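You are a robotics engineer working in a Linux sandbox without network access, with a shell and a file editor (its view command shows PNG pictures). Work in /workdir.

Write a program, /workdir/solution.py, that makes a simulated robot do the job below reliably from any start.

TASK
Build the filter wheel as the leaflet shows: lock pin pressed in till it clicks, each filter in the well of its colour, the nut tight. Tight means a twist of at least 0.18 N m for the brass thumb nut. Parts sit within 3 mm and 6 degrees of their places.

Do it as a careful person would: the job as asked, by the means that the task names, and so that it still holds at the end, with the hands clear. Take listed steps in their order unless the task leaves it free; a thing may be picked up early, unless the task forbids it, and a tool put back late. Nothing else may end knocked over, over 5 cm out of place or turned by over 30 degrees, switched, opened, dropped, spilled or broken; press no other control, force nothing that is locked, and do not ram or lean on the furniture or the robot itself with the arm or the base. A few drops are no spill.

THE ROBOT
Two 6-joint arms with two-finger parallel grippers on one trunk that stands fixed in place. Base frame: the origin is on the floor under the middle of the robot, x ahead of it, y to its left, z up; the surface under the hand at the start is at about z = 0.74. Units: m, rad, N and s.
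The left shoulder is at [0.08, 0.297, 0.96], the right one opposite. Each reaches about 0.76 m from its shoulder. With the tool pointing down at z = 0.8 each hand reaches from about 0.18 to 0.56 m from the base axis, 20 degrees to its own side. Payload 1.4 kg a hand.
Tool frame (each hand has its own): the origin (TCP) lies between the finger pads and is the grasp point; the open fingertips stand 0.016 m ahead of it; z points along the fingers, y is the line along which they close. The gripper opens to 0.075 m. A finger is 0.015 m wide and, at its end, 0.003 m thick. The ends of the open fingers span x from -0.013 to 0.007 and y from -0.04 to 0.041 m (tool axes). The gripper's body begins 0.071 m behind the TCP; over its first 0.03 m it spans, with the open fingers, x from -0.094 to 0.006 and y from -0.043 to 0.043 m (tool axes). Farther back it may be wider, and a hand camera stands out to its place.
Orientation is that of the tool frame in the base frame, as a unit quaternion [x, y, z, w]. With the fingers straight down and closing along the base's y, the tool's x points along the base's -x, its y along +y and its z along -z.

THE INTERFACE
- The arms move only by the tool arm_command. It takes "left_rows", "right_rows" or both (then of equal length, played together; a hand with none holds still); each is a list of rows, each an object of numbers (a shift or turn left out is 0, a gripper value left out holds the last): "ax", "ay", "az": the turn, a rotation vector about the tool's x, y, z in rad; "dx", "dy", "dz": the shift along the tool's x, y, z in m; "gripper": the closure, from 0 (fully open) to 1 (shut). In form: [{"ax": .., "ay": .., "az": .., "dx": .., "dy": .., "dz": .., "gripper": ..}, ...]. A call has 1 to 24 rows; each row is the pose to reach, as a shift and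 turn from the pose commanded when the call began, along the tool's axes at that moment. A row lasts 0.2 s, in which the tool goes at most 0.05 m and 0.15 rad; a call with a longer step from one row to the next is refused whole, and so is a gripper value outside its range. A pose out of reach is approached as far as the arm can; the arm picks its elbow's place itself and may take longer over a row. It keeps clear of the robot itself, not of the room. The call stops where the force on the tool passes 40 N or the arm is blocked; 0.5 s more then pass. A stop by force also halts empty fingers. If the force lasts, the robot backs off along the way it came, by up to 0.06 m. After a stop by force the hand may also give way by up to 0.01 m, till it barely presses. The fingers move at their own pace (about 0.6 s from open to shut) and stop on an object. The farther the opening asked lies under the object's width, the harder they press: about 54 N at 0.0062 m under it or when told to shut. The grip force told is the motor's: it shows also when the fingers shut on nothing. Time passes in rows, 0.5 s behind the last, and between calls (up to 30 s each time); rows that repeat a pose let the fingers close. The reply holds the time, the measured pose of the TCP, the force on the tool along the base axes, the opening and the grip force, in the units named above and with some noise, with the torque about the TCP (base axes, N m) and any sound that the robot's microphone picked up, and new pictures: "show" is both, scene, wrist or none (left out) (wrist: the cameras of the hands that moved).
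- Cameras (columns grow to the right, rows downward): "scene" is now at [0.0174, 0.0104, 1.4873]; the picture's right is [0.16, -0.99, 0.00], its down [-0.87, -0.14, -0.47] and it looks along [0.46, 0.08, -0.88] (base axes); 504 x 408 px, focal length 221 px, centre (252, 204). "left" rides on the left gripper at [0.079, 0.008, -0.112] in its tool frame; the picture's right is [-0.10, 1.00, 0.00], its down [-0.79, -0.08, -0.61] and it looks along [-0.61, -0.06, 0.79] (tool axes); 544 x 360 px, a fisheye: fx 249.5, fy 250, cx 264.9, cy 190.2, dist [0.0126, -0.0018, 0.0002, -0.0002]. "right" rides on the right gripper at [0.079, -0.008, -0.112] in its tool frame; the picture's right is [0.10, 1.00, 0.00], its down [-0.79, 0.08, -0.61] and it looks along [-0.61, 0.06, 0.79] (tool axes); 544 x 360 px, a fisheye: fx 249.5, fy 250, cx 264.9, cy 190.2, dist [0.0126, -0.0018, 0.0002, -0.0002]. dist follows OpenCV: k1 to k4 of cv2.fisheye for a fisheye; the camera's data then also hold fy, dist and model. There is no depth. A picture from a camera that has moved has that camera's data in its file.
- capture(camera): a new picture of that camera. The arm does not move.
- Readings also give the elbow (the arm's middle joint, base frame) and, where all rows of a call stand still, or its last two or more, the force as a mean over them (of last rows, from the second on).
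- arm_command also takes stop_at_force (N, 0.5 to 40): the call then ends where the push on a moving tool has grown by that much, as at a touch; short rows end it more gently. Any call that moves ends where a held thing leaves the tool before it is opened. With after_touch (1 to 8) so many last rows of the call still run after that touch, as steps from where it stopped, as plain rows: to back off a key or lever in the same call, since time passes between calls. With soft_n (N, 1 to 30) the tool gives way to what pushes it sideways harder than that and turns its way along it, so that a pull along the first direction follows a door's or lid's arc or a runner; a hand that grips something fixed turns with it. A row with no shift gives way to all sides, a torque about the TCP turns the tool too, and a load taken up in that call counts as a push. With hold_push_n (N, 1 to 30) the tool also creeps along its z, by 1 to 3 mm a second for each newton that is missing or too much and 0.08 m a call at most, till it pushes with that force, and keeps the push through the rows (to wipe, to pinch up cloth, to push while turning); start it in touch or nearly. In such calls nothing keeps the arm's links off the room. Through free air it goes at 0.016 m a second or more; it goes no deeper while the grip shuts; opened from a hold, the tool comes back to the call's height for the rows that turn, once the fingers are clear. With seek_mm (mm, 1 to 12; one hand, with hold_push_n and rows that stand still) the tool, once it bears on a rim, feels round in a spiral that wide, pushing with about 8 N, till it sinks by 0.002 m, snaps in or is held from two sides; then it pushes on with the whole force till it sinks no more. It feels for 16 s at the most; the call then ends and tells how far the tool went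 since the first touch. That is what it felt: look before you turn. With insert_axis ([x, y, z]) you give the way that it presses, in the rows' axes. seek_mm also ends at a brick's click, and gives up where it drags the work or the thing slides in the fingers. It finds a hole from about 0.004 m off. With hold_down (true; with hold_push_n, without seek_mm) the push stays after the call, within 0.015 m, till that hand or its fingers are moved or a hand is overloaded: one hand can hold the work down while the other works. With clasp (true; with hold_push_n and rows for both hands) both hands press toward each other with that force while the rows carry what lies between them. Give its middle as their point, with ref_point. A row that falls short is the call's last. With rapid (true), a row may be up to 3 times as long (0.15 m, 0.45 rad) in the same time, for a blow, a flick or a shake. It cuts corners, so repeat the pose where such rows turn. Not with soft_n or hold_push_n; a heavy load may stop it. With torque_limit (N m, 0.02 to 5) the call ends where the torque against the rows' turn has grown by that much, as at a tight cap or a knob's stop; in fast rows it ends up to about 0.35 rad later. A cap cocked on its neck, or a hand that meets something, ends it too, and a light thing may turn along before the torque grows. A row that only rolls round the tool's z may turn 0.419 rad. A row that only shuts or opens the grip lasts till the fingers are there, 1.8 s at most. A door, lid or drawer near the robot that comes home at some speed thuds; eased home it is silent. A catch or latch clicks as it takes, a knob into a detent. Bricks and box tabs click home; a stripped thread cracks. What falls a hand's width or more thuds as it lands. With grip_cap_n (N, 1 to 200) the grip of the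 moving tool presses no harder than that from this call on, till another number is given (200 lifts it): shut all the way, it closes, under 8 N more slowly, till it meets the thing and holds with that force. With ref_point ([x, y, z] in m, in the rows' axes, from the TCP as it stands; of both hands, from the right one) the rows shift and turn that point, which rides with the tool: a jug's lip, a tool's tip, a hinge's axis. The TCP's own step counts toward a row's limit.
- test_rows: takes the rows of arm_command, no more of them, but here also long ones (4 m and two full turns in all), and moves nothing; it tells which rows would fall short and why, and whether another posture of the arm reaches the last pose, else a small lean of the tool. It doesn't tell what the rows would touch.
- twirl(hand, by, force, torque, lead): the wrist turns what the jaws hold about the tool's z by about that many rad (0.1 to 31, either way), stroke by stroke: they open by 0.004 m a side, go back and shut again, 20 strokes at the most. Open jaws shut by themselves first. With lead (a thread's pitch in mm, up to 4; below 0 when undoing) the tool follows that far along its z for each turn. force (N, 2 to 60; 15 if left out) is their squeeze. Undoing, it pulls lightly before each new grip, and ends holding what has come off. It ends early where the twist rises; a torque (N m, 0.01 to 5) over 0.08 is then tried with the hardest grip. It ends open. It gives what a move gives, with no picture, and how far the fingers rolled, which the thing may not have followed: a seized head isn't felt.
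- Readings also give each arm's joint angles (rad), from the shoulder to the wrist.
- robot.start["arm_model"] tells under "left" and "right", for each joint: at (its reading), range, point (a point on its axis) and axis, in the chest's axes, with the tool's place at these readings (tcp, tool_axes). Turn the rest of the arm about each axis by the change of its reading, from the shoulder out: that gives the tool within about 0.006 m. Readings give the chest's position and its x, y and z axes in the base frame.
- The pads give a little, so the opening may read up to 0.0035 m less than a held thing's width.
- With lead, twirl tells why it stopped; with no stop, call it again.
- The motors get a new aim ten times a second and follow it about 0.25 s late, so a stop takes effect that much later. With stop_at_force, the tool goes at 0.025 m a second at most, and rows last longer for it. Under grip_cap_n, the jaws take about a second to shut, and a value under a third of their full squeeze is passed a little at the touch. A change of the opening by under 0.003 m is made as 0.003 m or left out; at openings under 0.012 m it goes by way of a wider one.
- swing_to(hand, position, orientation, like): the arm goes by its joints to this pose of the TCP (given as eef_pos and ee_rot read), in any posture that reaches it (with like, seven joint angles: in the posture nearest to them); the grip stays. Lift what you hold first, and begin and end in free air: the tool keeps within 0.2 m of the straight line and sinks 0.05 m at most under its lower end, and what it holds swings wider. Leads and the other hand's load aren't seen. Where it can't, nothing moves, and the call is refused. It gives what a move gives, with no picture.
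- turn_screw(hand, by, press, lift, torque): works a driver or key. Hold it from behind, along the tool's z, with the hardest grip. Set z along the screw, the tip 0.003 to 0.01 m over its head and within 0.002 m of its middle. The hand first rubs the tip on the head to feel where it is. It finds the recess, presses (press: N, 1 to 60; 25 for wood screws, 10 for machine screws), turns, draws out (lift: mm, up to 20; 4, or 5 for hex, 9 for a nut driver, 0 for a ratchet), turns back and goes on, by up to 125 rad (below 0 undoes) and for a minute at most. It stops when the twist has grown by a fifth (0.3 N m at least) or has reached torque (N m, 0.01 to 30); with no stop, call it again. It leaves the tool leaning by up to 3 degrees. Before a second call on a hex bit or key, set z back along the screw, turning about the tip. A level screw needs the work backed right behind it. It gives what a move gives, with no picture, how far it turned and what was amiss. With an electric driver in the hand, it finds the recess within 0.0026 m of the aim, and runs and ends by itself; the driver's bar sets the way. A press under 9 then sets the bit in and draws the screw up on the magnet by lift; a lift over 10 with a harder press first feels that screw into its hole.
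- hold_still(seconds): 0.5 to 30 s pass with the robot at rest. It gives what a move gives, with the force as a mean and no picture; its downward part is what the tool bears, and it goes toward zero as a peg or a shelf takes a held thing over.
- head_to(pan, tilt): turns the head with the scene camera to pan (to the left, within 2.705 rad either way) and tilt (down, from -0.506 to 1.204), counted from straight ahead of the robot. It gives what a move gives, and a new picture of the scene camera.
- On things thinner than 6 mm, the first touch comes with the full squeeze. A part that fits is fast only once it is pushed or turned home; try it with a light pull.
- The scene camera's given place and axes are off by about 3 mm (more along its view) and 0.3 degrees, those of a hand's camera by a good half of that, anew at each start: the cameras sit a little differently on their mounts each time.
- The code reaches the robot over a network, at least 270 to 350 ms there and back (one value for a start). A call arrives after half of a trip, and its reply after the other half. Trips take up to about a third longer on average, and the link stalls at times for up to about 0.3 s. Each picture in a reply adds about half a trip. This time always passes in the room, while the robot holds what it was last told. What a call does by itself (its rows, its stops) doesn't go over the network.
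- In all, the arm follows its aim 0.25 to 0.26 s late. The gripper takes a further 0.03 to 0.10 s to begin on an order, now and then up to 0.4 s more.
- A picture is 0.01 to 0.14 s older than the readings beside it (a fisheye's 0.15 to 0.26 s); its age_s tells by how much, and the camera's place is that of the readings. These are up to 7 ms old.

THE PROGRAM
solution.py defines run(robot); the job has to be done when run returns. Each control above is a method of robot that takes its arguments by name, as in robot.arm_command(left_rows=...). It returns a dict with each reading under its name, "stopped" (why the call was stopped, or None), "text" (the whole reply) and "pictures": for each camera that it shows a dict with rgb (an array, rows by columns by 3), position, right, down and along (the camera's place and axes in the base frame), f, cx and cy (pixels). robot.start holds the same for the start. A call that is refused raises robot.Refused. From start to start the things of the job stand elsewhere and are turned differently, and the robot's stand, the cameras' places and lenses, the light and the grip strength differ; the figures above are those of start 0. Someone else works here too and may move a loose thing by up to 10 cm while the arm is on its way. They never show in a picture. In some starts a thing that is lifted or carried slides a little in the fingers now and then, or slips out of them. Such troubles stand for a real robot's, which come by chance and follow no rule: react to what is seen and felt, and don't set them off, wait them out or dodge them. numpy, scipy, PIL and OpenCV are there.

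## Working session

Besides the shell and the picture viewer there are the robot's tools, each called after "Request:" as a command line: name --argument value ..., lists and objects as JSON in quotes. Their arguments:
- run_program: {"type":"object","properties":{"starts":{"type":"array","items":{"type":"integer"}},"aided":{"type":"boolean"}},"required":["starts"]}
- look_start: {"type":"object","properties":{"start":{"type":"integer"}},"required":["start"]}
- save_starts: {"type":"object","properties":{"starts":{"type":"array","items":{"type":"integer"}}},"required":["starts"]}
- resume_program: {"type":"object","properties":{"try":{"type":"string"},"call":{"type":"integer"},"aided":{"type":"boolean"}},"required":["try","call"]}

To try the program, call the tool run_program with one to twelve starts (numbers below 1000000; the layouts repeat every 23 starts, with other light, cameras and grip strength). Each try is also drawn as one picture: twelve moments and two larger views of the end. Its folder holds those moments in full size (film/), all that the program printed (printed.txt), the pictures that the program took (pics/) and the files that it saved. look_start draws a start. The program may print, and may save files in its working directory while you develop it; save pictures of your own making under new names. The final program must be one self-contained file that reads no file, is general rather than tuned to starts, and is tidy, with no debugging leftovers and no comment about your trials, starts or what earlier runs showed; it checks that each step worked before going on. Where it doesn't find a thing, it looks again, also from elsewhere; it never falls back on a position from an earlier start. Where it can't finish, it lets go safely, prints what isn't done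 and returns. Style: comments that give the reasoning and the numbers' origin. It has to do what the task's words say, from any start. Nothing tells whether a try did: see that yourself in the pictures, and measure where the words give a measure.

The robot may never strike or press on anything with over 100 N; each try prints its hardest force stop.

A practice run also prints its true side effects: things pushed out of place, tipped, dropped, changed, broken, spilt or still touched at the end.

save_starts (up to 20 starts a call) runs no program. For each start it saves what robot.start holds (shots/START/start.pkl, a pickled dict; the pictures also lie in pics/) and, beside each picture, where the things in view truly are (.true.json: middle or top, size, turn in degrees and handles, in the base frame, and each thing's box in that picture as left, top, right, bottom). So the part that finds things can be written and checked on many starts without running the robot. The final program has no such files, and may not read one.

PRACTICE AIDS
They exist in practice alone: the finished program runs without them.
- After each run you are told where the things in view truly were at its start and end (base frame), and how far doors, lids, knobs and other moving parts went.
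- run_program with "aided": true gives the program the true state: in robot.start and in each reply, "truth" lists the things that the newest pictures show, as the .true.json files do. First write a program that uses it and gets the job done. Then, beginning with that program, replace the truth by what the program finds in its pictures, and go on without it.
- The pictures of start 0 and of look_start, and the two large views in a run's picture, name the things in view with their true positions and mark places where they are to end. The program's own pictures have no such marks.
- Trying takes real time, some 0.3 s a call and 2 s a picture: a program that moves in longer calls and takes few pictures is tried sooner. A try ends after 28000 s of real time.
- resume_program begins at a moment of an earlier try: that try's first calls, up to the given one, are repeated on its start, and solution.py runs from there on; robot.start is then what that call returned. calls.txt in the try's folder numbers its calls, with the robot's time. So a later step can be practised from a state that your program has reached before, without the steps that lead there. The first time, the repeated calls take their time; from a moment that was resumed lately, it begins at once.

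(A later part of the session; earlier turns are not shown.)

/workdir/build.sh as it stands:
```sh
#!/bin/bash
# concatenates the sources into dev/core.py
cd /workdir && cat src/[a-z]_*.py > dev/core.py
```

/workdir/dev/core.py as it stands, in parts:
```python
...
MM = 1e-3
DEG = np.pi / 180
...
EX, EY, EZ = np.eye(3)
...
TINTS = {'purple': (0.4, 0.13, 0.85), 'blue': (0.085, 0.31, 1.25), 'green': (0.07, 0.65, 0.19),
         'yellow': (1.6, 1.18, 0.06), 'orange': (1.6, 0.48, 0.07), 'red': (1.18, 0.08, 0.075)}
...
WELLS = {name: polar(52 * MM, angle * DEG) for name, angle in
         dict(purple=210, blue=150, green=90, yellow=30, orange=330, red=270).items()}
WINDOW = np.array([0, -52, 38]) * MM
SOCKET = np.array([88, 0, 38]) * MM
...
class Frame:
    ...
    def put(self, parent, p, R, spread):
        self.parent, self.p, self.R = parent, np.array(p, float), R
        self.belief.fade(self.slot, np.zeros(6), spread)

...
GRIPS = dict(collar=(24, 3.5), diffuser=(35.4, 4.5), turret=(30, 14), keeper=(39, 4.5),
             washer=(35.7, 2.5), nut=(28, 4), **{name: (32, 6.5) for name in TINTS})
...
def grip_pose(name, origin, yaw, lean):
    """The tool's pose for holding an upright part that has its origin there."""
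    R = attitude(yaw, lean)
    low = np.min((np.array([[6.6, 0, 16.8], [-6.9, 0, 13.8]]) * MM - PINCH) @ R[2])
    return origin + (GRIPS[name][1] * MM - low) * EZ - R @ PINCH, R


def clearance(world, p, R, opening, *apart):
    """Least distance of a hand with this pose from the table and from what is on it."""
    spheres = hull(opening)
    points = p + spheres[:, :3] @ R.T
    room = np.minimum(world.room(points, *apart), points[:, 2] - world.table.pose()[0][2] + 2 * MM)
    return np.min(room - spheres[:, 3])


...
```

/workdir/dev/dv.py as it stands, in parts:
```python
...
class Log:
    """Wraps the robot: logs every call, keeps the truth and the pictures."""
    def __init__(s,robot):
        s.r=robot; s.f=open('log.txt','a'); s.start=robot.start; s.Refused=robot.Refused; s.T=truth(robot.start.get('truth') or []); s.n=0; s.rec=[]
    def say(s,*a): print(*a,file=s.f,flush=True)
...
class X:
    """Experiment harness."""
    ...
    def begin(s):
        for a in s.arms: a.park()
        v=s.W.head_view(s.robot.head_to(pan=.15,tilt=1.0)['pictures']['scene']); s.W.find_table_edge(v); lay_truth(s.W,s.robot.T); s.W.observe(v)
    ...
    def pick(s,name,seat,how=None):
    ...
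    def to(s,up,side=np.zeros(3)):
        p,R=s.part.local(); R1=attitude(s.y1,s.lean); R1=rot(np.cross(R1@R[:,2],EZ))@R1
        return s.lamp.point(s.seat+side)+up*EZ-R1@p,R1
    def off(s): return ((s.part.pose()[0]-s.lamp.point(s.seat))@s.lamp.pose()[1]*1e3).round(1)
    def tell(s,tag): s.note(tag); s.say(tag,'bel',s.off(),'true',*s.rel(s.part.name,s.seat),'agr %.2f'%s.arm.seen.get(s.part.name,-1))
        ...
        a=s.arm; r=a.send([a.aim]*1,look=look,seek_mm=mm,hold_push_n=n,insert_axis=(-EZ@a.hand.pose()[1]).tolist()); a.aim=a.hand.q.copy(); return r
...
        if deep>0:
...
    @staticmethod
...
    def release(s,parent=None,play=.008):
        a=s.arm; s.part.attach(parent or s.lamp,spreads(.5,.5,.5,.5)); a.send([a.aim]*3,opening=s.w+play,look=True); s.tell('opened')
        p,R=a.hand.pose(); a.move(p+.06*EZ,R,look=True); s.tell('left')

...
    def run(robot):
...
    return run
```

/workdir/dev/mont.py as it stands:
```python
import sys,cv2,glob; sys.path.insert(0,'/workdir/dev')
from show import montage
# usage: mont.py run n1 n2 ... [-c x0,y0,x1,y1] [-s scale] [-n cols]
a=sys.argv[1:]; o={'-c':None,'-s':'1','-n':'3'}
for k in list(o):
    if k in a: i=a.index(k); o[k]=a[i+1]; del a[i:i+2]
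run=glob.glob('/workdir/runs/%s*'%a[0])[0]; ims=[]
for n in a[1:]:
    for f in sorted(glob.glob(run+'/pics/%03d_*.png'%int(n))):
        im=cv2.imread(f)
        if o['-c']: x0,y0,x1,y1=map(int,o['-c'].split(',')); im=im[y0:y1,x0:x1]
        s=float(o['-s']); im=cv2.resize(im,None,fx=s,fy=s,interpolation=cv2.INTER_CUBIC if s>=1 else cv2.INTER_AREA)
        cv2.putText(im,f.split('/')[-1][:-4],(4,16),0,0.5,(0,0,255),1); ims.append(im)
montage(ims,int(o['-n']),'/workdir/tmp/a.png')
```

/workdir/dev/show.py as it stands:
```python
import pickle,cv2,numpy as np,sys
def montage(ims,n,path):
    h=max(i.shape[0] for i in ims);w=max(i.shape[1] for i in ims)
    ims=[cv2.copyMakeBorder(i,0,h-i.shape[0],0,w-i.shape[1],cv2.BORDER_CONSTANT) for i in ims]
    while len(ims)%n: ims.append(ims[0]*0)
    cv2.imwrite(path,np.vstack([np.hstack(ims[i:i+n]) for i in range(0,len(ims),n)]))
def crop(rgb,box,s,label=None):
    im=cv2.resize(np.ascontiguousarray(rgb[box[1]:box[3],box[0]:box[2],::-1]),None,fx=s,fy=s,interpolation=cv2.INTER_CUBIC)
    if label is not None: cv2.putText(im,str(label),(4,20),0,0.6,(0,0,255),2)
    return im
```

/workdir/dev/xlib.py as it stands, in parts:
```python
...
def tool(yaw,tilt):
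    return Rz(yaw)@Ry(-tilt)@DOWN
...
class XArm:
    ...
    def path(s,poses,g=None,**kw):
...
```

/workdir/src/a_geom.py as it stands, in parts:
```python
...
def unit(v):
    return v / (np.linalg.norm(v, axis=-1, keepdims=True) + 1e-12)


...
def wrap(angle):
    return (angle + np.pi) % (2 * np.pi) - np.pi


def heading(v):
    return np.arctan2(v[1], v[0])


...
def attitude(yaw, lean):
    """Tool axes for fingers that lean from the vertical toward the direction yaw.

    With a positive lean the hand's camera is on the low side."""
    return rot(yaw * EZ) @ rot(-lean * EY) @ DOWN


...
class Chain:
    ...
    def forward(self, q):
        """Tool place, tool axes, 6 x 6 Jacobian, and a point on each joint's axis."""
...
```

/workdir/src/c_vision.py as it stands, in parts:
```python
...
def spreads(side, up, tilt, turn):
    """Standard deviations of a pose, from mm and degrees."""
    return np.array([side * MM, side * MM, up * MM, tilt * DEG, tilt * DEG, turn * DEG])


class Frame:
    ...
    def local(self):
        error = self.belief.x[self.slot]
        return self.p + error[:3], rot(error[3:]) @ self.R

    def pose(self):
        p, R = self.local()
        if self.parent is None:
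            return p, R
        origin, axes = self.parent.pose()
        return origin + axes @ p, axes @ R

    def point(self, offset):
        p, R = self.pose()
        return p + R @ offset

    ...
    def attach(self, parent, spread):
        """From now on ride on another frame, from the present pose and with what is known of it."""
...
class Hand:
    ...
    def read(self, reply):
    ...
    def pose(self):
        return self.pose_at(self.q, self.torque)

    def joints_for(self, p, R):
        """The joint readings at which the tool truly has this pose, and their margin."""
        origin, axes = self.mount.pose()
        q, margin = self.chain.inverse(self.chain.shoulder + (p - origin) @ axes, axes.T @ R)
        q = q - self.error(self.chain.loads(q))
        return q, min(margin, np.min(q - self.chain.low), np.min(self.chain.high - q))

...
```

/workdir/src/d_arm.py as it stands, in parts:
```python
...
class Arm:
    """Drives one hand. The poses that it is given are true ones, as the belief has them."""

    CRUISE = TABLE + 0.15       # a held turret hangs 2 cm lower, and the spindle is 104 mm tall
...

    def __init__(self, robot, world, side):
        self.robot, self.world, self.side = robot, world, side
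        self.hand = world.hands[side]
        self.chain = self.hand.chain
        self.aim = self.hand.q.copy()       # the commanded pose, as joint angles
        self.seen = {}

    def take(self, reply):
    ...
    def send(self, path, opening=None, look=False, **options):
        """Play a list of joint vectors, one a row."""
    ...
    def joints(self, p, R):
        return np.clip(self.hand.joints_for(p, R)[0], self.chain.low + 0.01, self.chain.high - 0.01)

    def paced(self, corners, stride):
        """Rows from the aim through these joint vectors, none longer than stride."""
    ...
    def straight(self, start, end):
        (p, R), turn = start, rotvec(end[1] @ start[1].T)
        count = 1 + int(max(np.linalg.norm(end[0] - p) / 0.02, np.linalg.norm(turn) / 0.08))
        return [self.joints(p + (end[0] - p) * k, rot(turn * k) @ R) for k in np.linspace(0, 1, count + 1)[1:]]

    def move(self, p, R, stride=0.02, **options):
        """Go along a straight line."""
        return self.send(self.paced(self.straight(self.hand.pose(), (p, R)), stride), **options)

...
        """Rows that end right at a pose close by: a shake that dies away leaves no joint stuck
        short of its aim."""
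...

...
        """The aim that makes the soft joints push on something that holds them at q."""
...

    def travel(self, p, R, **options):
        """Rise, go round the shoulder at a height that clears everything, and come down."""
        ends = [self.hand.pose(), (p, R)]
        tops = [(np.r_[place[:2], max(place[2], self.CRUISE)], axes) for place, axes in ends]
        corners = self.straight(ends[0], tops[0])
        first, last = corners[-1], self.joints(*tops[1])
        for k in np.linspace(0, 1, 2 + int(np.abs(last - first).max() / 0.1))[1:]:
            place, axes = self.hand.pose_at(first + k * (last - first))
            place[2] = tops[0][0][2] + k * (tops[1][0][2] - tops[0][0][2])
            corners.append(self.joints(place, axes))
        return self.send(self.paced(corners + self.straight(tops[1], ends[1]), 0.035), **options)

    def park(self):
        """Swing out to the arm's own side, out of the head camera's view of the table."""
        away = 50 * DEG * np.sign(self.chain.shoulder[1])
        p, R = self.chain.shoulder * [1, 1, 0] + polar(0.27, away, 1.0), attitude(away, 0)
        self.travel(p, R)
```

```bash
cd /workdir && python - <<'EOF'
s=open('src/d_arm.py').read()
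s=s.replace("""    def travel(self, p, R, **options):""","""    def easing(self, p, R):
        \"\"\"Rows that end right at a pose close by: a shake that dies away leaves no joint stuck
        short of its aim.\"\"\"
        goal = self.joints(p, R)
        return [goal + (self.aim - goal) * max(0, 1 - (k + 1) / 5) + 2 * self.STICK * (-1) ** k * (1 - k / 12)
                for k in range(13)]

    def pushing(self, q, force, torque=np.zeros(3)):
        \"\"\"The aim that makes the soft joints push on something that holds them at q.\"\"\"
        return q + self.chain.forward(q)[2].T @ np.r_[force, torque] / self.STIFF

    def travel(self, p, R, **options):""")
s=s.replace("""104 mm tall
""","""104 mm tall
    # Measured on the arms: each joint's stiffness in N m/rad, and how far its aim must lead before
    # it breaks loose, in rad, signed so that a shake of all of them barely moves the tool.
    STIFF = np.array([40, 80, 80, 10, 10, 10])
    STICK = np.array([4, 12, -12, 8, 5, 5]) * 1e-3
""")
open('src/d_arm.py','w').write(s)
s=open('dev/dv.py').read()
s=s.replace("""    def release(s""","""    def insert(s,rim,hover=None):
        a=s.arm; a.travel(*s.to(hover or rim+.018),look=True); s.tell('hover')
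        if hover: a.move(*s.to(rim+.004+.008),stride=.01,look=True); s.tell('low')
        for k in range(5):
            deep=max(rim-.008,0); rows=a.easing(*s.to(rim+.0005)); q=a.joints(*s.to(deep)); end=a.pushing(q,-2.5*EZ)
            a.send(rows+[rows[-1]+(end-rows[-1])*f for f in(.2,.4,.6,.8,1)],look=True); s.tell(' try %d'%k)
            if s.off()[2]<(rim-min(rim/2,.004))*1e3: break
            a.move(*s.to(rim+.012),stride=.01,look=True); s.tell(' up')
        if deep>0:
            a.send(a.paced(a.straight(a.hand.pose(),s.to(0))+[a.pushing(a.joints(*s.to(0)),-2.5*EZ)],.008),look=True); s.tell(' down')
        a.send([a.hand.q.copy()])
    def save(s):
        r=s.robot; s.robot=s.say=None
        for a in s.arms: a.robot=None
        pickle.dump((s,r.T),open('ck%d.pkl'%r.n,'wb')); s.hook(r)
    def hook(s,r):
        s.robot=r; s.say=r.say
        for a in s.arms: a.robot=r
    @staticmethod
    def load(robot,path):
        s,T=pickle.load(open(path,'rb')); r=Log(robot); r.T={**T,**r.T}; r.now={}; r.n=int(path.split('ck')[-1][:-4]); s.hook(r); return s
    def release(s""")
s+='''
def guarded(fn):
    def run(robot):
        import traceback
        try: fn(robot)
        except Exception: open('log.txt','a').write(traceback.format_exc()); print('EXC')
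    return run
'''
s=s.replace("s.f=open('log.txt','w')","s.f=open('log.txt','a')")
open('dev/dv.py','w').write(s)
EOF
./build.sh
cat > dev/ex.py <<'EOF'
from dv import *
def span(x,name,origin,play=3*MM):
    best=None
    for arm,lean in itertools.product(x.arms,np.array([0,10,20,30,40])*DEG):
        rad=heading(origin-arm.chain.shoulder); ys=np.arange(-120,121,5)*DEG; ok=[]
        for y in ys:
            p,R=grip_pose(name,origin,rad+y,lean); ok.append(arm.hand.joints_for(p,R)[1]>.05 and clearance(x.W,p,R,GRIPS[name][0]*MM+2*play,x.P[name])>1*MM)
        for good,g in itertools.groupby(range(len(ys)),lambda i:ok[i]):
            g=list(g)
            if good and (best is None or ys[g[-1]]-ys[g[0]]-2*lean>best[0]): best=ys[g[-1]]-ys[g[0]]-2*lean,arm,lean,rad+ys[g[0]],rad+ys[g[-1]]
    return best[1:]
def align(x):
    t=x.P['turret']; o=lambda: t.pose()[0]; miss=lambda: wrap(heading(x.lamp.pose()[1][:,0])-heading(t.pose()[1][:,0]))
    a,lean,lo,hi=span(x,'turret',o()); x.say('span',a.side,lean/DEG,lo/DEG,hi/DEG,'miss',miss()/DEG)
    if x.arm is not a: x.arm.park()
    x.arm=a
    for k in range(5):
        m=miss(); x.say('miss',m/DEG)
        if abs(m)<.4*DEG: break
        d=np.clip(m,lo-hi+.1,hi-lo-.1); y0=(lo+hi-d)/2; G=lambda y,up=0: grip_pose('turret',o()+up*EZ,y,lean)
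        a.travel(*G(y0,.03),opening=.042,look=True); a.send(a.easing(*G(y0))); a.send([a.aim]*4,opening=0,look=True); x.tell('gripped')
        t.attach(a.hand,spreads(.3,.3,.2,.3)); oo=x.lamp.point(x.seat); G=lambda y,up=0: grip_pose('turret',oo+up*EZ,y,lean)
        a.send(a.paced([a.joints(*G(y0+d*f)) for f in np.linspace(0,1,20)],.03),look=True); x.tell('turned'); y=y0+d
        if d==m:
            for j in range(4):
                x.say('  miss',miss()/DEG)
                if abs(miss())<.3*DEG: break
                y+=miss(); a.send([a.joints(*G(y))]*2,look=True)
        t.attach(x.lamp,spreads(.3,.3,.2,.3)); a.send([a.aim]*3,opening=.042); a.move(*G(y,.035),look=True); x.tell('let go')
EOF
cat > solution.py <<'EOF'
import sys; sys.path.insert(0,'/workdir/dev')
from ex import *
@guarded
def run(robot):
    x=X(robot); x.begin(); say=x.say
    x.pick('collar',np.array([0,0,.038])); x.insert(.048,.075); x.release()
    x.pick('diffuser',WINDOW); x.insert(.003); x.release()
    x.pick('turret',np.array([0,0,.052])); x.insert(.034,.062); x.release(); x.save()
    align(x); x.save()
EOF
```

```text
(no output)
```

Request:
run_program --starts '[0]' --aided true

```text
start 0: the program ran to its end; ended at 172 s after 57 calls; force stops 0; side effects: none; picture: runs/016_start0/film.png
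truly, at the start (base frame, m): filter viewer lamp middle [0.46, 0.138, 0.792], turned -90.0 degrees; opal diffuser middle [0.389, 0.555, 0.746], turned -51.0 degrees; brass collar middle [0.34, 0.252, 0.747], turned -180.0 degrees; filter turret middle [0.523, 0.385, 0.757], turned 8.0 degrees; red filter cell middle [0.479, -0.048, 0.748], turned 124.0 degrees; orange filter cell middle [0.39, -0.056, 0.748], turned -25.0 degrees; yellow filter cell middle [0.419, -0.004, 0.748], turned 89.0 degrees; green filter cell middle [0.626, -0.212, 0.748], turned -44.0 degrees; blue filter cell middle [0.333, -0.029, 0.748], turned 163.0 degrees; purple filter cell middle [0.326, 0.14, 0.748], turned 173.0 degrees; keeper ring middle [0.46, -0.148, 0.747], turned 44.0 degrees; thick washer middle [0.304, -0.123, 0.745], turned -109.0 degrees; brass thumb nut middle [0.703, -0.15, 0.747], turned 90.0 degrees; lock pin middle [0.332, 0.202, 0.747], turned -86.0 degrees; pin holder middle [0.375, 0.475, 0.75], turned -90.0 degrees
truly, at the end (base frame, m): filter viewer lamp middle [0.46, 0.138, 0.792], turned -90.0 degrees; opal diffuser middle [0.397, 0.606, 0.746], turned -51.0 degrees; filter turret middle [0.46, 0.13, 0.809], turned -90.0 degrees; red filter cell middle [0.479, -0.048, 0.748], turned 124.0 degrees; orange filter cell middle [0.39, -0.056, 0.748], turned -25.0 degrees; yellow filter cell middle [0.419, -0.004, 0.748], turned 89.0 degrees; green filter cell middle [0.626, -0.212, 0.748], turned -44.0 degrees; blue filter cell middle [0.333, -0.029, 0.748], turned 163.0 degrees; purple filter cell middle [0.326, 0.14, 0.748], turned 173.0 degrees; keeper ring middle [0.46, -0.148, 0.747], turned 44.0 degrees; thick washer middle [0.304, -0.123, 0.745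], turned -109.0 degrees; brass thumb nut middle [0.703, -0.15, 0.747], turned 90.0 degrees; lock pin middle [0.332, 0.202, 0.747], turned -86.0 degrees; leaflet middle [0.742, 0.215, 0.873], turned -88.0 degrees
```

```bash
cd /workdir && cat > L <<'EOF'
#!/bin/bash
# prints a run's log without plain calls; -a keeps them
f=$(ls -d /workdir/runs/$1* | head -1)/log.txt
if [ "$2" = -a ]; then cut -c1-220 $f; else grep -v -E '^  #[0-9]+  (left|right)=[0-9]+ t [^S|]*[0-9] +$' $f | cut -c1-220; fi
EOF
chmod +x L; ./L 016; ls runs/016*
```

```text
  #3 head_to pan=0.15 tilt=1.0 t 6.6 F [-0.3, 0.5, -0.9] open 0.0751 0.1  
PICK collar left 0.0 -29.64084447287258 -21.96865891410891
seen {'turret': 0.75, 'collar': 0.65, 'pin': 0.86, 'purple': 0.94, 'blue': 0.96, 'orange': 0.91, 'washer': 0.77} [-0.6 -0.2 -0.2]
[-0.4  0.2 -0.2] [1.09 0.42 2.14]
[-0.4  0.2 -0.2] [0.99 0.53 1.69]
closed [-0.4  0.2 -0.4] [0.36 0.04 1.6 ]
lifted 0.30649877 [-0.2  0.5 -0.7] 0 [ 0.18 -0.04] in hand [ 0.31 -0.17 21.88]
hover bel [ 0.1 -1.7 75.1] true [-0. -2. 75.] 0 -82  agr 0.29
low bel [ 0.6 -1.2 63.8] true [ 1. -1. 64.] 0 -82  agr 0.29
 try 0 bel [-0.2 -0.3 34.3] true [ 0.  0. 34.] 0 -82  agr 0.34
 down bel [-0.   0.1 -0.3] true [0. 0. 0.] 0 -82  agr 0.38
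opened bel [-0.7  0.1  0. ] true [0. 0. 0.] 0 -82  agr 0.41
left bel [-0.8  0.2  0. ] true [0. 0. 0.] 0 -82  agr 0.53
PICK diffuser left 0.0 37.543163352074444 -14.862856305455999
seen {'turret': 0.67, 'diffuser': 0.69, 'holder': 0.9} [ 0.7 -0.9 -0.4]
[ -7.3 -51.8  -0.4] [-0.07 -0.72  3.27]
[ -7.3 -51.8  -0.4] [1.44 0.5  3.12]
closed [ -7.3 -51.8  -0.4] [0.5  0.01 1.22]
lifted -0.22292045 [ -8.9 -53.   24.7] 0 [0.45 0.33] in hand [ 0.53  0.33 22.53]
hover bel [ 1.2  0.3 24.6] true [-466.  -11.  -38.] 0 39  agr 0.30
 try 0 bel [ 1.1 -0.  12.6] true [-466.  -11.  -38.] 0 39  agr 0.34
 up bel [ 1.  -0.7 14.8] true [-466.  -11.  -38.] 0 39  agr 0.33
 try 1 bel [ 1.3  0.2 12.8] true [-466.  -11.  -38.] 0 39  agr 0.33
 up bel [ 0.2 -0.5 14. ] true [-466.  -11.  -38.] 0 39  agr 0.34
 try 2 bel [-0.   0.3 12.7] true [-466.  -11.  -38.] 0 39  agr 0.33
 up bel [-0.5 -1.3 14.2] true [-466.  -11.  -38.] 0 39  agr 0.35
 try 3 bel [ 0.3  0.7 12.9] true [-466.  -11.  -38.] 0 39  agr 0.32
 up bel [-0.1  0.2 15.5] true [-466.  -11.  -38.] 0 39  agr 0.32
 try 4 bel [ 0.1  0.8 13. ] true [-466.  -11.  -38.] 0 39  agr 0.33
 up bel [-0.8 -0.8 14.3] true [-466.  -11.  -38.] 0 39  agr 0.33
opened bel [-0.4 -0.7 14.5] true [-466.  -11.  -38.] 0 39  agr 0.39
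left bel [-0.4 -0.7 14.5] true [-466.  -11.  -38.] 0 39  agr 0.45
PICK turret left 10.0 10.340016928044525 -22.005847643846096
seen {'lamp': 0.93, 'turret': 0.54} [-0.7 -1.3 -0.9]
[-0.7 -1.2 -0.9] [ 1.31 -1.14  3.95]
[-0.7 -1.2 -0.9] [ 0.81 -1.08  3.21]
closed [-0.7 -0.3 -0.9] [0.34 0.03 2.9 ]
lifted 0.63936865 [-0.5 -0.1 -0.7] 2 [2.2  0.44] in hand [ 4.46 -0.22 34.18]
hover bel [-1.7 -4.  54.9] true [-1.2 -3.1 55. ] 1 65  agr 0.50
low bel [-1.2 -2.4 42.9] true [-0.2 -2.1 43. ] 1 65  agr 0.50
 try 0 bel [-0.4 -2.4 34. ] true [-0.2 -2.1 35. ] 0 65  agr 0.52
 up bel [-0.9 -2.4 40.2] true [-0.2 -2.1 40. ] 1 65  agr 0.52
 try 1 bel [-0.3 -2.3 33.7] true [-0.2 -2.1 35. ] 0 65  agr 0.52
 up bel [-0.6 -2.4 43.4] true [-0.2 -2.1 44. ] 0 65  agr 0.51
 try 2 bel [-0.1  0.3 16.1] true [-0.2 -0.1 17. ] 0 65  agr 0.51
 down bel [-0.1  0.2 -1.1] true [-0.2 -0.1  0. ] 0 65  agr 0.50
opened bel [-0.   0.4 -0.8] true [-0.2 -0.1  0. ] 0 65  agr 0.48
left bel [ 0.   0.6 -1.1] true [-0.2 -0.1  0. ] 0 65  agr 0.52
span left 0.0 -141.99519701226293 93.00480298773705 miss -65.33204671985199
miss -65.33204671985199
gripped bel [ 0.   0.6 -1. ] true [-0.2 -0.1  0. ] 0 65  agr 0.47
turned bel [ 0.3  0.1 -0.9] true [0. 0. 0.] 0 0  agr 0.45
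  miss -0.5156535055312592
  miss 0.03093917503798084
let go bel [ 0.7 -0.3 -1. ] true [0. 0. 0.] 0 0  agr 0.44
miss 0.035636807652569054
calls.txt
ck50.pkl
ck57.pkl
film
film.png
log.txt
pics
printed.txt
rec.pkl
solution.py
```

```bash
cd /workdir && cat >> dev/ex.py <<'EOF'
CORN=np.array([[6.6,0,16.8],[-6.9,0,13.8]])*MM
def pin_pose(part,lean):
    p,A=part.pose(); z=unit(A[:,2]*[1,1,0]); R=attitude(heading(z*-np.sign(lean)),lean); c=CORN@R.T
    head=part.point(24*MM*EZ)
    return head+z*(-7*MM-np.min(c@z))+EZ*(-5.5*MM-c[:,2].min()),R
def pin_plan(x):
    part=x.P['pin']; out=[]; seat=x.lamp.point(SOCKET+4.2*MM*EZ)
    for arm,lean in itertools.product(x.arms,np.array([-44,-42,-40,-37,-34,44,47,50])*DEG):
        p,R=pin_pose(part,lean); m=arm.hand.joints_for(p,R)[1]; c=clearance(x.W,p,R,.024,part)
        ph=(part.pose()[0]-p)@R; l2=lean-np.sign(lean)*90*DEG; best=None
        for y in np.arange(-120,121,10)*DEG:
            y+=heading(seat-arm.chain.shoulder); R2=attitude(y,l2); p2=seat-R2@ph
            m2=arm.hand.joints_for(p2,R2)[1]
            if m2>.05:
                c2=clearance(x.W,p2,R2,.022,part); s=min(m2,.5)+100*min(c2,.008)
                if c2>0 and (best is None or s>best[0]): best=s,y,m2,c2
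        x.say('  ',arm.side,round(lean/DEG),'m %.2f c %.1f'%(m,c*1e3),best and np.array(best)*[1,1/DEG,1,1e3])
        if m>.05 and c>0 and best: out.append((best[0]+min(m,.5)+100*min(c,.008),arm,lean,l2,best[1]))
    return max(out,key=lambda o:o[0])[1:]
def pin_pick(x):
    part=x.P['pin']; a,lean,l2,y1=pin_plan(x); say=x.say; say('PIN',a.side,lean/DEG,y1/DEG)
    if x.arm is not a: x.arm.park()
    x.arm,x.lean,x.y1,x.part,x.seat,x.w=a,l2,y1,part,SOCKET+4.2*MM*EZ,.014
    def at(up): p,R=pin_pose(part,lean); return p+up*EZ,R
    a.travel(*at(.05),opening=.024,look=True); say(a.seen,x.err('pin'),heading(-part.pose()[1][:,2])/DEG,x.robot.T['pin'])
    a.move(*at(.018),look=True); say(x.err('pin'),heading(-part.pose()[1][:,2])/DEG)
    a.send(a.easing(*at(0)),look=True); say(x.err('pin'),(a.hand.pose()[0]-at(0)[0])*1e3)
    a.send([a.aim]*4,opening=0,look=True); say('closed',x.err('pin'),a.hand.opening)
    part.attach(a.hand,spreads(.5,.5,1,1)); part.loose=spreads(2,2,3,3)
    a.move(*at(.03),look=True); say('lifted',a.seen.get('pin'),x.err('pin'),x.robot.T['pin'],part.pose()[1][:,2],'in hand',part.local()[0]*1e3)
EOF
cat > solution.py <<'EOF'
import sys; sys.path.insert(0,'/workdir/dev')
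from ex import *
@guarded
def run(robot):
    x=X.load(robot,'/workdir/runs/016_start0/ck57.pkl'); say=x.say
    pin_pick(x); a=x.arm
    a.travel(*x.to(.035),look=True); x.tell('hover'); x.save()
    a.send(a.easing(*x.to(.018)),look=True); x.tell('low')
    rows=a.easing(*x.to(.0145)); end=a.pushing(a.joints(*x.to(.005)),-2*EZ)
    a.send(rows+[rows[-1]+(end-rows[-1])*f for f in(.2,.4,.6,.8,1)],look=True); x.tell('try'); x.save()
    for F in(5,8,12,16,20,25):
        a.send(a.paced([a.pushing(a.hand.q,-F*EZ)],.008)+[a.pushing(a.hand.q,-F*EZ)],look=True); x.tell('F %d'%F); say(a.reply['text'] if F==25 else '')
    a.send(a.paced([a.hand.q.copy()],.02)); x.release(); x.save()
EOF
```

```text
(no output)
```

Request:
resume_program --try "016_start0" --call 57 --aided true

```text
start 0: the program ran to its end; ended at 227 s after 17 calls; force stops 0; side effects: none; picture: runs/017_start0/film.png
truly, at the start (base frame, m): filter viewer lamp middle [0.46, 0.138, 0.792], turned -90.0 degrees; opal diffuser middle [0.389, 0.555, 0.746], turned -51.0 degrees; brass collar middle [0.34, 0.252, 0.747], turned -180.0 degrees; filter turret middle [0.523, 0.385, 0.757], turned 8.0 degrees; red filter cell middle [0.479, -0.048, 0.748], turned 124.0 degrees; orange filter cell middle [0.39, -0.056, 0.748], turned -25.0 degrees; yellow filter cell middle [0.419, -0.004, 0.748], turned 89.0 degrees; green filter cell middle [0.626, -0.212, 0.748], turned -44.0 degrees; blue filter cell middle [0.333, -0.029, 0.748], turned 163.0 degrees; purple filter cell middle [0.326, 0.14, 0.748], turned 173.0 degrees; keeper ring middle [0.46, -0.148, 0.747], turned 44.0 degrees; thick washer middle [0.304, -0.123, 0.745], turned -109.0 degrees; brass thumb nut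 middle [0.703, -0.15, 0.747], turned 90.0 degrees; lock pin middle [0.332, 0.202, 0.747], turned -86.0 degrees; pin holder middle [0.375, 0.475, 0.75], turned -90.0 degrees
truly, at the end (base frame, m): filter viewer lamp middle [0.46, 0.138, 0.792], turned -90.0 degrees; opal diffuser middle [0.397, 0.606, 0.746], turned -51.0 degrees; filter turret middle [0.46, 0.13, 0.809], turned -90.0 degrees; red filter cell middle [0.479, -0.048, 0.748], turned 124.0 degrees; orange filter cell middle [0.39, -0.056, 0.748], turned -25.0 degrees; yellow filter cell middle [0.419, -0.004, 0.748], turned 89.0 degrees; green filter cell middle [0.626, -0.212, 0.748], turned -44.0 degrees; blue filter cell middle [0.333, -0.029, 0.748], turned 163.0 degrees; purple filter cell middle [0.326, 0.14, 0.748], turned 173.0 degrees; keeper ring middle [0.46, -0.148, 0.747], turned 44.0 degrees; thick washer middle [0.304, -0.123, 0.745], turned -109.0 degrees; brass thumb nut middle [0.703, -0.15, 0.747], turned 90.0 degrees; lock pin middle [0.46, 0.052, 0.798], turned -145.0 degrees; leaflet middle [0.742, 0.215, 0.873], turned -88.0 degrees
```

```bash
cd /workdir && ls runs | tail -1; ./L 017 -a
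```

```text
017_start0
   left -44 m 0.71 c 3.6 [   0.89 -102.01    0.7     3.92]
   left -42 m 0.68 c 3.6 [   0.89 -102.01    0.69    3.9 ]
   left -40 m 0.66 c 3.6 [  0.89 -62.01   1.     3.87]
   left -37 m 0.62 c 3.6 [  0.88 -42.01   0.84   3.77]
   left -34 m 0.59 c 3.6 [  0.88 -42.01   0.79   3.77]
   left 44 m 0.59 c 3.6 [   0.9  -142.01    0.49    4.1 ]
   left 47 m 0.55 c 3.6 [   0.89 -142.01    0.47    4.17]
   left 50 m 0.51 c 3.6 [   0.88 -132.01    0.46    4.28]
   right -44 m -2.38 c 3.6 [ 0.89 61.33  1.23  3.91]
   right -42 m -2.33 c 3.6 [ 0.89 61.33  1.22  3.91]
   right -40 m -2.27 c 3.6 [ 0.89 61.33  1.21  3.91]
   right -37 m -2.18 c 3.6 [ 0.89 61.33  1.16  3.91]
   right -34 m -2.09 c 3.6 [ 0.89 61.33  1.11  3.91]
   right 44 m -1.77 c 3.6 [  0.72 -68.67   0.31   4.05]
   right 47 m -1.87 c 3.6 [  0.72 -68.67   0.31   4.12]
   right 50 m -1.97 c 3.6 [  0.73 -68.67   0.31   4.19]
PIN left 44.0 -142.01401875489861
  #58  left=15 t 176.2 F [0.1, 0.2, 1.3] open 0.0244 0.0  
{'lamp': np.float32(0.78017235), 'turret': np.float32(0.49031988), 'diffuser': np.float32(0.592248), 'pin': np.float32(0.8827499), 'purple': np.float32(0.94998693), 'blue': np.float32(0.93208873), 'washer': np.float32(0.
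  #59  left=4 t 178.4 F [-0.8, -0.2, 0.0] open 0.0244 0.0  
[-0.4  0.3 -0.5] -86.1785976098702
  #60  left=15 t 182.7 F [-0.7, -0.7, -1.1] open 0.0244 0.0  
[-0.4  0.3 -0.4] [-1.9  -0.07 -0.52]
  #61  left=6 t 185.6 F [-0.2, 0.7, -0.4] open 0.0125 54.1  
closed [ 1.6  0.3 -0.4] 0.0125
  #62  left=4 t 187.7 F [0.0, 0.2, 0.4] open 0.0125 54.1  
lifted 0.7802613 [-0.1  0.4 -0.4] {'c': array([0.33, 0.2 , 0.78]), 'yaw': -175.0, 'tilt': 90, 'z': [0.769, 0.784]} [-0.09  1.   -0.02] in hand [-15.55   1.42  29.55]
  #63  left=24 t 193.8 F [0.4, 0.4, 0.0] open 0.0125 54.1  
hover bel [ 1.4  0.2 37.8] true [ 0.  -0.  37.8] 1 -56  agr 0.53
  #64  left=15 t 198.1 F [0.7, -0.6, -0.4] open 0.0125 54.7  
low bel [ 1.2 -0.9 17.2] true [ 0.  -1.  16.8] 2 -56  agr 0.64
  #65  left=20 t 203.4 F [-0.8, 0.7, 3.5] open 0.0125 54.3  
try bel [ 1.4 -0.1  9.9] true [ 0.  -0.   9.8] 1 -56  agr 0.67
  #66  left=6 t 206.1 F [0.6, 1.9, 5.2] open 0.0125 53.9  
F 5 bel [ 1.2 -0.1  9. ] true [ 0.  -0.   9.8] 1 -56  agr 0.67

  #67  left=6 t 208.6 F [1.4, -1.0, 5.9] open 0.0125 54.0  
F 8 bel [1.  0.  5.1] true [ 0.  -0.   5.8] 1 -56  agr 0.65

  #68  left=7 t 211.3 F [-0.2, -0.6, 12.5] open 0.0125 54.0  
F 12 bel [0.9 0.1 3.7] true [ 0.  -0.   3.8] 1 -56  agr 0.65

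  #69  left=7 t 214.0 F [0.5, -0.3, 14.6] open 0.0125 54.3  
F 16 bel [0.8 0.  2.5] true [ 0.  -0.   2.8] 1 -56  agr 0.64

  #70  left=6 t 216.5 F [-0.1, 1.1, 17.7] open 0.0125 53.8  heard: snap
F 20 bel [ 0.8  0.1 -2.1] true [ 0.  -0.  -1.2] 0 -56  agr 0.64

  #71  left=7 t 219.1 F [0.0, 0.5, 23.9] open 0.0125 54.3  
F 25 bel [ 0.6 -0.1 -3.2] true [ 0.  -0.  -1.2] 0 -56  agr 0.64
t: 219.1
left_eef_pos: [0.4505, 0.0421, 0.8106]
left_ee_rot: [0.868, 0.3, 0.37, -0.139]
left_ft_force: [0.0, 0.5, 23.9]
left_mean force: [-0.41, 0.24, 24.18]
left_ft_torque: [0.06, -0.2, -0.02]
left_opening: 0.0125
left_finger_force: 54.3
left_joint angles: [0.913, 0.983, 0.0, 1.417, 0.778, 2.384, -1.548]
left_elbow: [0.207, 0.1109, 1.1069]
right_eef_pos: [0.2348, -0.5088, 1.0024]
right_ee_rot: [0.422, 0.907, -0.004, 0.007]
right_ft_force: [-0.8, 0.1, -0.2]
right_mean force: [-0.02, 0.23, 0.23]
right_ft_torque: [-0.01, 0.0, 0.02]
right_opening: 0.0751
right_finger_force: 0.1
right_joint angles: [-0.873, 0.157, 0.0, 1.564, 1.405, 1.573, -0.002]
right_elbow: [0.099, -0.347, 1.2209]
left joints allow a turn about the tool's z of: [0.349, -3.665]
chest position: [-0.0003, -0.0001, 0.96]
chest axes: [[1.0, 0.0, 0.0004], [0.0, 1.0, 0.0], [-0.0004, 0.0, 1.0]]
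head pan, tilt: [0.152, 1.0]
  #72  left=7 t 221.8 F [-2.2, 3.3, 1.3] open 0.0125 53.9  
  #73  left=5 t 223.9 F [-0.2, 1.2, 1.2] open 0.0226 0.0  
opened bel [1.4 1.5 2.6] true [ 0.  -0.  -1.2] 1 -55  agr 0.61
  #74  left=6 t 226.3 F [0.2, -0.5, -1.0] open 0.0226 0.0  
left bel [1.5 1.2 2.4] true [ 0.  -0.  -1.2] 1 -55  agr 0.62
```

```bash
cd /workdir && python - <<'EOF'
s=open('dev/dv.py').read()
s=s.replace("""        a=s.arm; a.travel(*s.to(hover or rim+.018),look=True); s.tell('hover')
        if hover: a.move(*s.to(rim+.004+.008),stride=.01,look=True); s.tell('low')
        for k in range(5):
            deep=max(rim-.008,0); rows=a.easing(*s.to(rim+.0005)); q=a.joints(*s.to(deep)); end=a.pushing(q,-2.5*EZ)
""","""        a=s.arm; a.travel(*s.to(hover or rim+.018),look=True); s.tell('hover')
        a.send(a.easing(*s.to(rim+.010)),look=True); s.tell('low')
        u=a.pushing(a.hand.q,EZ)-a.hand.q; lag=a.aim-a.hand.q; wt=u@lag/(u@u); s.say('weight %.2f'%wt,lag*1e3,(lag-wt*u)*1e3)
        for k in range(5):
            deep=max(rim-.008,0); rows=[q+wt*u for q in a.easing(*s.to(rim+.0005))]; q=a.joints(*s.to(deep)); end=a.pushing(q,(wt-2.5)*EZ)
""")
open('dev/dv.py','w').write(s)
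EOF
cat > solution.py <<'EOF'
import sys; sys.path.insert(0,'/workdir/dev')
from ex import *
@guarded
def run(robot):
    x=X.load(robot,'/workdir/runs/017_start0/ck74.pkl'); say=x.say
    x.P['pin'].put(x.lamp,SOCKET+3*MM*EZ,np.eye(3),spreads(1,1,1,0)); x.P['diffuser'].known=False
    for n in TINTS:
        x.pick(n,WELLS[n]+56.2*MM*EZ); x.insert(.0048); x.release(play=.006)
    x.save()
    x.pick('keeper',72*MM*EZ); x.insert(.014,.045); x.release()
    x.pick('washer',86*MM*EZ); x.insert(.018); x.release(); x.save()
EOF
```

```text
(no output)
```

Request:
resume_program --try "017_start0" --call 74 --aided true

```text
start 0: the program ran to its end; ended at 519 s after 97 calls; force stops 0; side effects: none; picture: runs/018_start0/film.png
truly, at the start (base frame, m): filter viewer lamp middle [0.46, 0.138, 0.792], turned -90.0 degrees; opal diffuser middle [0.389, 0.555, 0.746], turned -51.0 degrees; brass collar middle [0.34, 0.252, 0.747], turned -180.0 degrees; filter turret middle [0.523, 0.385, 0.757], turned 8.0 degrees; red filter cell middle [0.479, -0.048, 0.748], turned 124.0 degrees; orange filter cell middle [0.39, -0.056, 0.748], turned -25.0 degrees; yellow filter cell middle [0.419, -0.004, 0.748], turned 89.0 degrees; green filter cell middle [0.626, -0.212, 0.748], turned -44.0 degrees; blue filter cell middle [0.333, -0.029, 0.748], turned 163.0 degrees; purple filter cell middle [0.326, 0.14, 0.748], turned 173.0 degrees; keeper ring middle [0.46, -0.148, 0.747], turned 44.0 degrees; thick washer middle [0.304, -0.123, 0.745], turned -109.0 degrees; brass thumb nut middle [0.703, -0.15, 0.747], turned 90.0 degrees; lock pin middle [0.332, 0.202, 0.747], turned -86.0 degrees; pin holder middle [0.375, 0.475, 0.75], turned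 -90.0 degrees
truly, at the end (base frame, m): filter viewer lamp middle [0.46, 0.138, 0.792], turned -90.0 degrees; opal diffuser middle [0.397, 0.606, 0.746], turned -51.0 degrees; filter turret middle [0.46, 0.13, 0.809], turned -90.0 degrees; red filter cell middle [0.407, 0.14, 0.804], turned 139.0 degrees; orange filter cell middle [0.433, 0.095, 0.804], turned -6.0 degrees; yellow filter cell middle [0.485, 0.095, 0.804], turned 103.0 degrees; green filter cell middle [0.512, 0.14, 0.804], turned -18.0 degrees; blue filter cell middle [0.486, 0.185, 0.804], turned -83.0 degrees; purple filter cell middle [0.434, 0.185, 0.804], turned 137.0 degrees; keeper ring middle [0.459, 0.14, 0.819], turned 71.0 degrees; thick washer middle [0.46, 0.14, 0.832], turned -67.0 degrees; brass thumb nut middle [0.703, -0.15, 0.747], turned 90.0 degrees; lock pin middle [0.46, 0.052, 0.798], turned -146.0 degrees; leaflet middle [0.742, 0.215, 0.873], turned -88.0 degrees; pin holder middle [0.375, 0.475, 0.75], turned -90.0 degrees
```

```bash
cd /workdir && ls runs | tail -1; ./L 018 | grep -v -E '^(seen|\[|closed)'; ls runs/018*
```

```text
018_start0
PICK purple left 0.0 -1.1714592697303141 -37.275182863248524
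lifted 0.5674049 [-0.7 -0.6 -0.8] 0 [0.3 0. ] in hand [ 0.41 -0.12 23.05]
hover bel [ 3.1  1.3 24.6] true [ 3.  -0.  23.8] 0 -133  agr 0.37
low bel [ 0.5 -0.3 14. ] true [-1.  -0.  14.8] 0 -133  agr 0.46
weight -0.07 [-0.49 -2.24  3.22 -1.72  1.11 -0.08] [-0.49 -2.55  3.06 -1.41  1.22 -0.09]
 try 0 bel [ 1.1  0.3 -0.6] true [ 0.  -0.  -0.2] 0 -133  agr 0.55
opened bel [ 0.9  0.1 -0.4] true [ 0.  -0.  -0.2] 0 -133  agr 0.56
left bel [ 0.7 -0.  -0.3] true [ 0.  -0.  -0.2] 0 -133  agr 0.66
PICK blue left 0.0 -50.514675350266735 64.70591368140686
lifted 0.6818683 [-1.9 -1.1 -0.7] 1 [ 0.49 -0.75] in hand [ 1.46 -0.1  26.8 ]
hover bel [ 4.8 -0.3 28.9] true [ 5.  -0.  28.8] 0 6  agr 0.73
low bel [ 1.  -0.2 14.3] true [ 1.  -0.  13.8] 1 7  agr 0.73
weight 0.00 [-2.87 -5.47  8.11 -6.47 -1.21 -0.13] [-2.87 -5.46  8.11 -6.48 -1.21 -0.13]
 try 0 bel [-0.8 -0.3 -0. ] true [-1.  -0.  -0.2] 0 7  agr 0.77
opened bel [-0.7 -0.4  0.2] true [ 0.  -0.  -0.2] 0 7  agr 0.78
left bel [-0.6 -0.5  0.2] true [ 0.  -0.  -0.2] 0 7  agr 0.82
PICK green right 50.0 8.687728096657187 34.148772392201586
lifted 0.89843935 [-2.6 -0.9 -0. ] 0 [-0.74 -0.27] in hand [13.95  0.08 20.47]
hover bel [-0.6 -1.8 20. ] true [-0.  -2.  19.8] 2 72  agr 0.85
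low bel [ 0.3 -1.9 12.3] true [ 1.  -2.  11.8] 2 72  agr 0.82
weight 0.15 [-0.52 -2.47 -1.64 -1.76 -1.52  0.35] [-0.52 -1.31 -0.89  0.67 -1.82  0.37]
 try 0 bel [ 0.2 -1.   1.9] true [ 1.  -1.   1.8] 1 72  agr 0.71
opened bel [ 0.1 -0.6  1. ] true [-0.  -0.  -0.2] 0 72  agr 0.70
left bel [ 0.8 -1.1  1. ] true [-0.  -0.  -0.2] 0 72  agr 0.84
PICK yellow left 10.0 -40.290944829441436 -25.781933598483057
lifted 0.6100124 [-0.7 -0.3 -1.1] 1 [ 0.32 -0.62] in hand [ 4.66 -0.1  25.79]
hover bel [ 0.8 -0.8 24.7] true [ 1.  -1.  24.8] 0 -167  agr 0.55
low bel [ 0.8  0.  16.3] true [ 1.  -0.  16.8] 1 -167  agr 0.57
weight -0.53 [-0.54 -2.63 10.93 -8.83  1.65  0.92] [-0.54 -5.66  9.31 -8.58  1.78  0.88]
 try 0 bel [-0.4 -0.4 -0.6] true [-0.  -1.  -0.2] 1 -167  agr 0.61
opened bel [-0.4 -0.4 -0.4] true [-0.  -1.  -0.2] 0 -167  agr 0.63
left bel [-0.4 -0.5 -0.4] true [-0.  -1.  -0.2] 0 -167  agr 0.76
PICK orange left 10.0 -47.311900929500354 -28.816827069540576
lifted 0.68906933 [-1.4 -0.1 -0.4] 1 [ 0.72 -0.76] in hand [ 3.8  -0.2  26.14]
hover bel [ 3.2 -2.9 24.4] true [ 3.  -3.  23.8] 0 84  agr 0.51
low bel [-0.2 -0.4 14.9] true [-0.   0.  14.8] 0 84  agr 0.58
weight -0.16 [-0.11 -3.34  6.7  -7.6   1.76  0.68] [-0.11 -4.18  6.21 -7.53  1.81  0.67]
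 try 0 bel [-0.4 -0.7 -0.1] true [-0.  -1.  -0.2] 0 84  agr 0.64
opened bel [-0.5 -0.6 -0.1] true [-0.  -1.  -0.2] 0 84  agr 0.64
left bel [-0.5 -0.6 -0.1] true [-0.  -1.  -0.2] 0 84  agr 0.78
PICK red left 29.999999999999996 -39.82561216334615 -24.76097965067364
lifted 0.6783873 [-1.6 -0.3 -0.6] 1 [ 1.01 -0.74] in hand [ 9.31 -0.02 25.52]
hover bel [ 0.2 -0.3 26.4] true [ 0.  -0.  25.8] 0 -131  agr 0.63
low bel [-1.5 -1.7 14.3] true [-1.  -1.  13.8] 0 -131  agr 0.55
weight 0.64 [-0.38  2.6   0.43 -9.33  1.07 -1.02] [-0.38  5.47  2.7  -4.29  0.88 -0.98]
 try 0 bel [-0.4 -0.8  0.1] true [ 0.  -1.  -0.2] 0 -131  agr 0.56
opened bel [-0.2 -0.5 -0.1] true [ 0.  -0.  -0.2] 0 -131  agr 0.58
left bel [-0.2 -0.5 -0.1] true [ 0.  -0.  -0.2] 0 -131  agr 0.78
PICK keeper left 40.0 -48.35245316988819 -21.874526942777994
lifted 0.7524796 [-1.7  0.2  0.2] 1 [ 0.97 -1.  ] in hand [10.3   0.03 23.28]
hover bel [ 1.9 -1.2 40.6] true [ 2. -1. 40.] 1 160  agr 0.87
low bel [-1.  -1.8 21.6] true [-1. -2. 21.] 1 161  agr 0.85
weight 0.30 [-1.22 -2.43 -3.44 -2.33 -0.65 -1.22] [-1.22 -0.93 -2.23  1.16 -0.74 -1.21]
 try 0 bel [-0.  -0.9  4.9] true [-0. -1.  4.] 1 161  agr 0.75
 down bel [-0.2 -0.8  0.3] true [-0. -1. -0.] 0 161  agr 0.74
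opened bel [-0.  -0.5  0.6] true [-0. -1. -0.] 0 161  agr 0.73
left bel [-0.1 -0.7  0.6] true [-0. -1. -0.] 0 161  agr 0.85
PICK washer left 10.0 -60.10794548558454 -21.875036922234063
lifted 0.5256775 [-3.7  2.8 -2.9] 1 [-0.02  4.71] in hand [ 8.02 -0.31 24.37]
hover bel [ 0.7  0.7 35.6] true [ 2.  3. 36.] 6 20  agr 0.69
low bel [ 0.5  1.3 27.8] true [ 2.  4. 27.] 10 20  agr 0.72
weight 0.68 [-1.36 -0.88 -2.39  5.77  0.14 -1.84] [-1.36  2.67 -0.65  2.63 -0.39 -1.68]
 try 0 bel [ 2.1  2.  17.4] true [ 4.  5. 17.] 12 19  agr 0.68
 up bel [ 1.4  0.5 31.4] true [ 3.  3. 31.] 13 19  agr 0.68
 try 1 bel [-1.1 -1.8 12. ] true [ 1.  1. 11.] 14 19  agr 0.80
 down bel [-1.1 -1.9 11.8] true [ 1.  1. 11.] 14 20  agr 0.81
opened bel [-1.5 -3.3 12.1] true [0. 0. 1.] 0 23  agr 0.76
left bel [-1.3 -3.2 11.5] true [0. 0. 1.] 0 23  agr 0.86
calls.txt
ck145.pkl
ck171.pkl
film
film.png
log.txt
pics
printed.txt
rec.pkl
solution.py
```

```bash
cd /workdir && ./L 018 -a | tail -32 | head -18; ls runs/018*/pics | grep png | tail -12 | tr '\n' ' '; python dev/mont.py 018 $(ls runs/018*/pics | grep png | tail -11 | cut -c1-3) -c 130,60,400,260 -s 1.5 -n 4
```

```text
opened bel [-0.  -0.5  0.6] true [-0. -1. -0.] 0 161  agr 0.73
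  #157  left=6 t 476.7 F [-1.3, -0.3, -1.0] open 0.0467 0.1  
left bel [-0.1 -0.7  0.6] true [-0. -1. -0.] 0 161  agr 0.85
PICK washer left 10.0 -60.10794548558454 -21.875036922234063
  #158  left=14 t 481.8 F [-0.4, -1.4, -0.2] open 0.0467 0.0  
seen {'washer': 0.76, 'nut': 0.91} [-0.9  0.2 -0.8]
  #159  left=4 t 483.8 F [0.1, 1.1, -0.4] open 0.0467 0.2  
[-1.   0.2 -0.8] [ 2.04 -0.73  5.15]
  #160  left=3 t 485.5 F [-0.9, 0.9, -0.1] open 0.0467 0.0  
[-1.   0.2 -0.8] [ 2.26 -2.51  3.82]
  #161  left=6 t 487.8 F [0.2, -0.2, 0.9] open 0.0339 54.4  
closed [-2.  -0.8 -0.8] [ 2.04 -1.91  3.1 ]
  #162  left=4 t 489.7 F [-1.1, -0.2, -0.8] open 0.0339 54.2  
lifted 0.5256775 [-3.7  2.8 -2.9] 1 [-0.02  4.71] in hand [ 8.02 -0.31 24.37]
  #163  left=14 t 493.7 F [1.5, -0.6, -0.1] open 0.0339 54.0  
hover bel [ 0.7  0.7 35.6] true [ 2.  3. 36.] 6 20  agr 0.69
  #164  left=15 t 498.1 F [0.9, -0.4, -0.9] open 0.0339 53.8  
low bel [ 0.5  1.3 27.8] true [ 2.  4. 27.] 10 20  agr 0.72
201_left.png 202_left.png 204_left.png 206_left.png 207_left.png 208_left.png 209_left.png 210_left.png 211_left.png 212_left.png 215_left.png 216_left.png 
```

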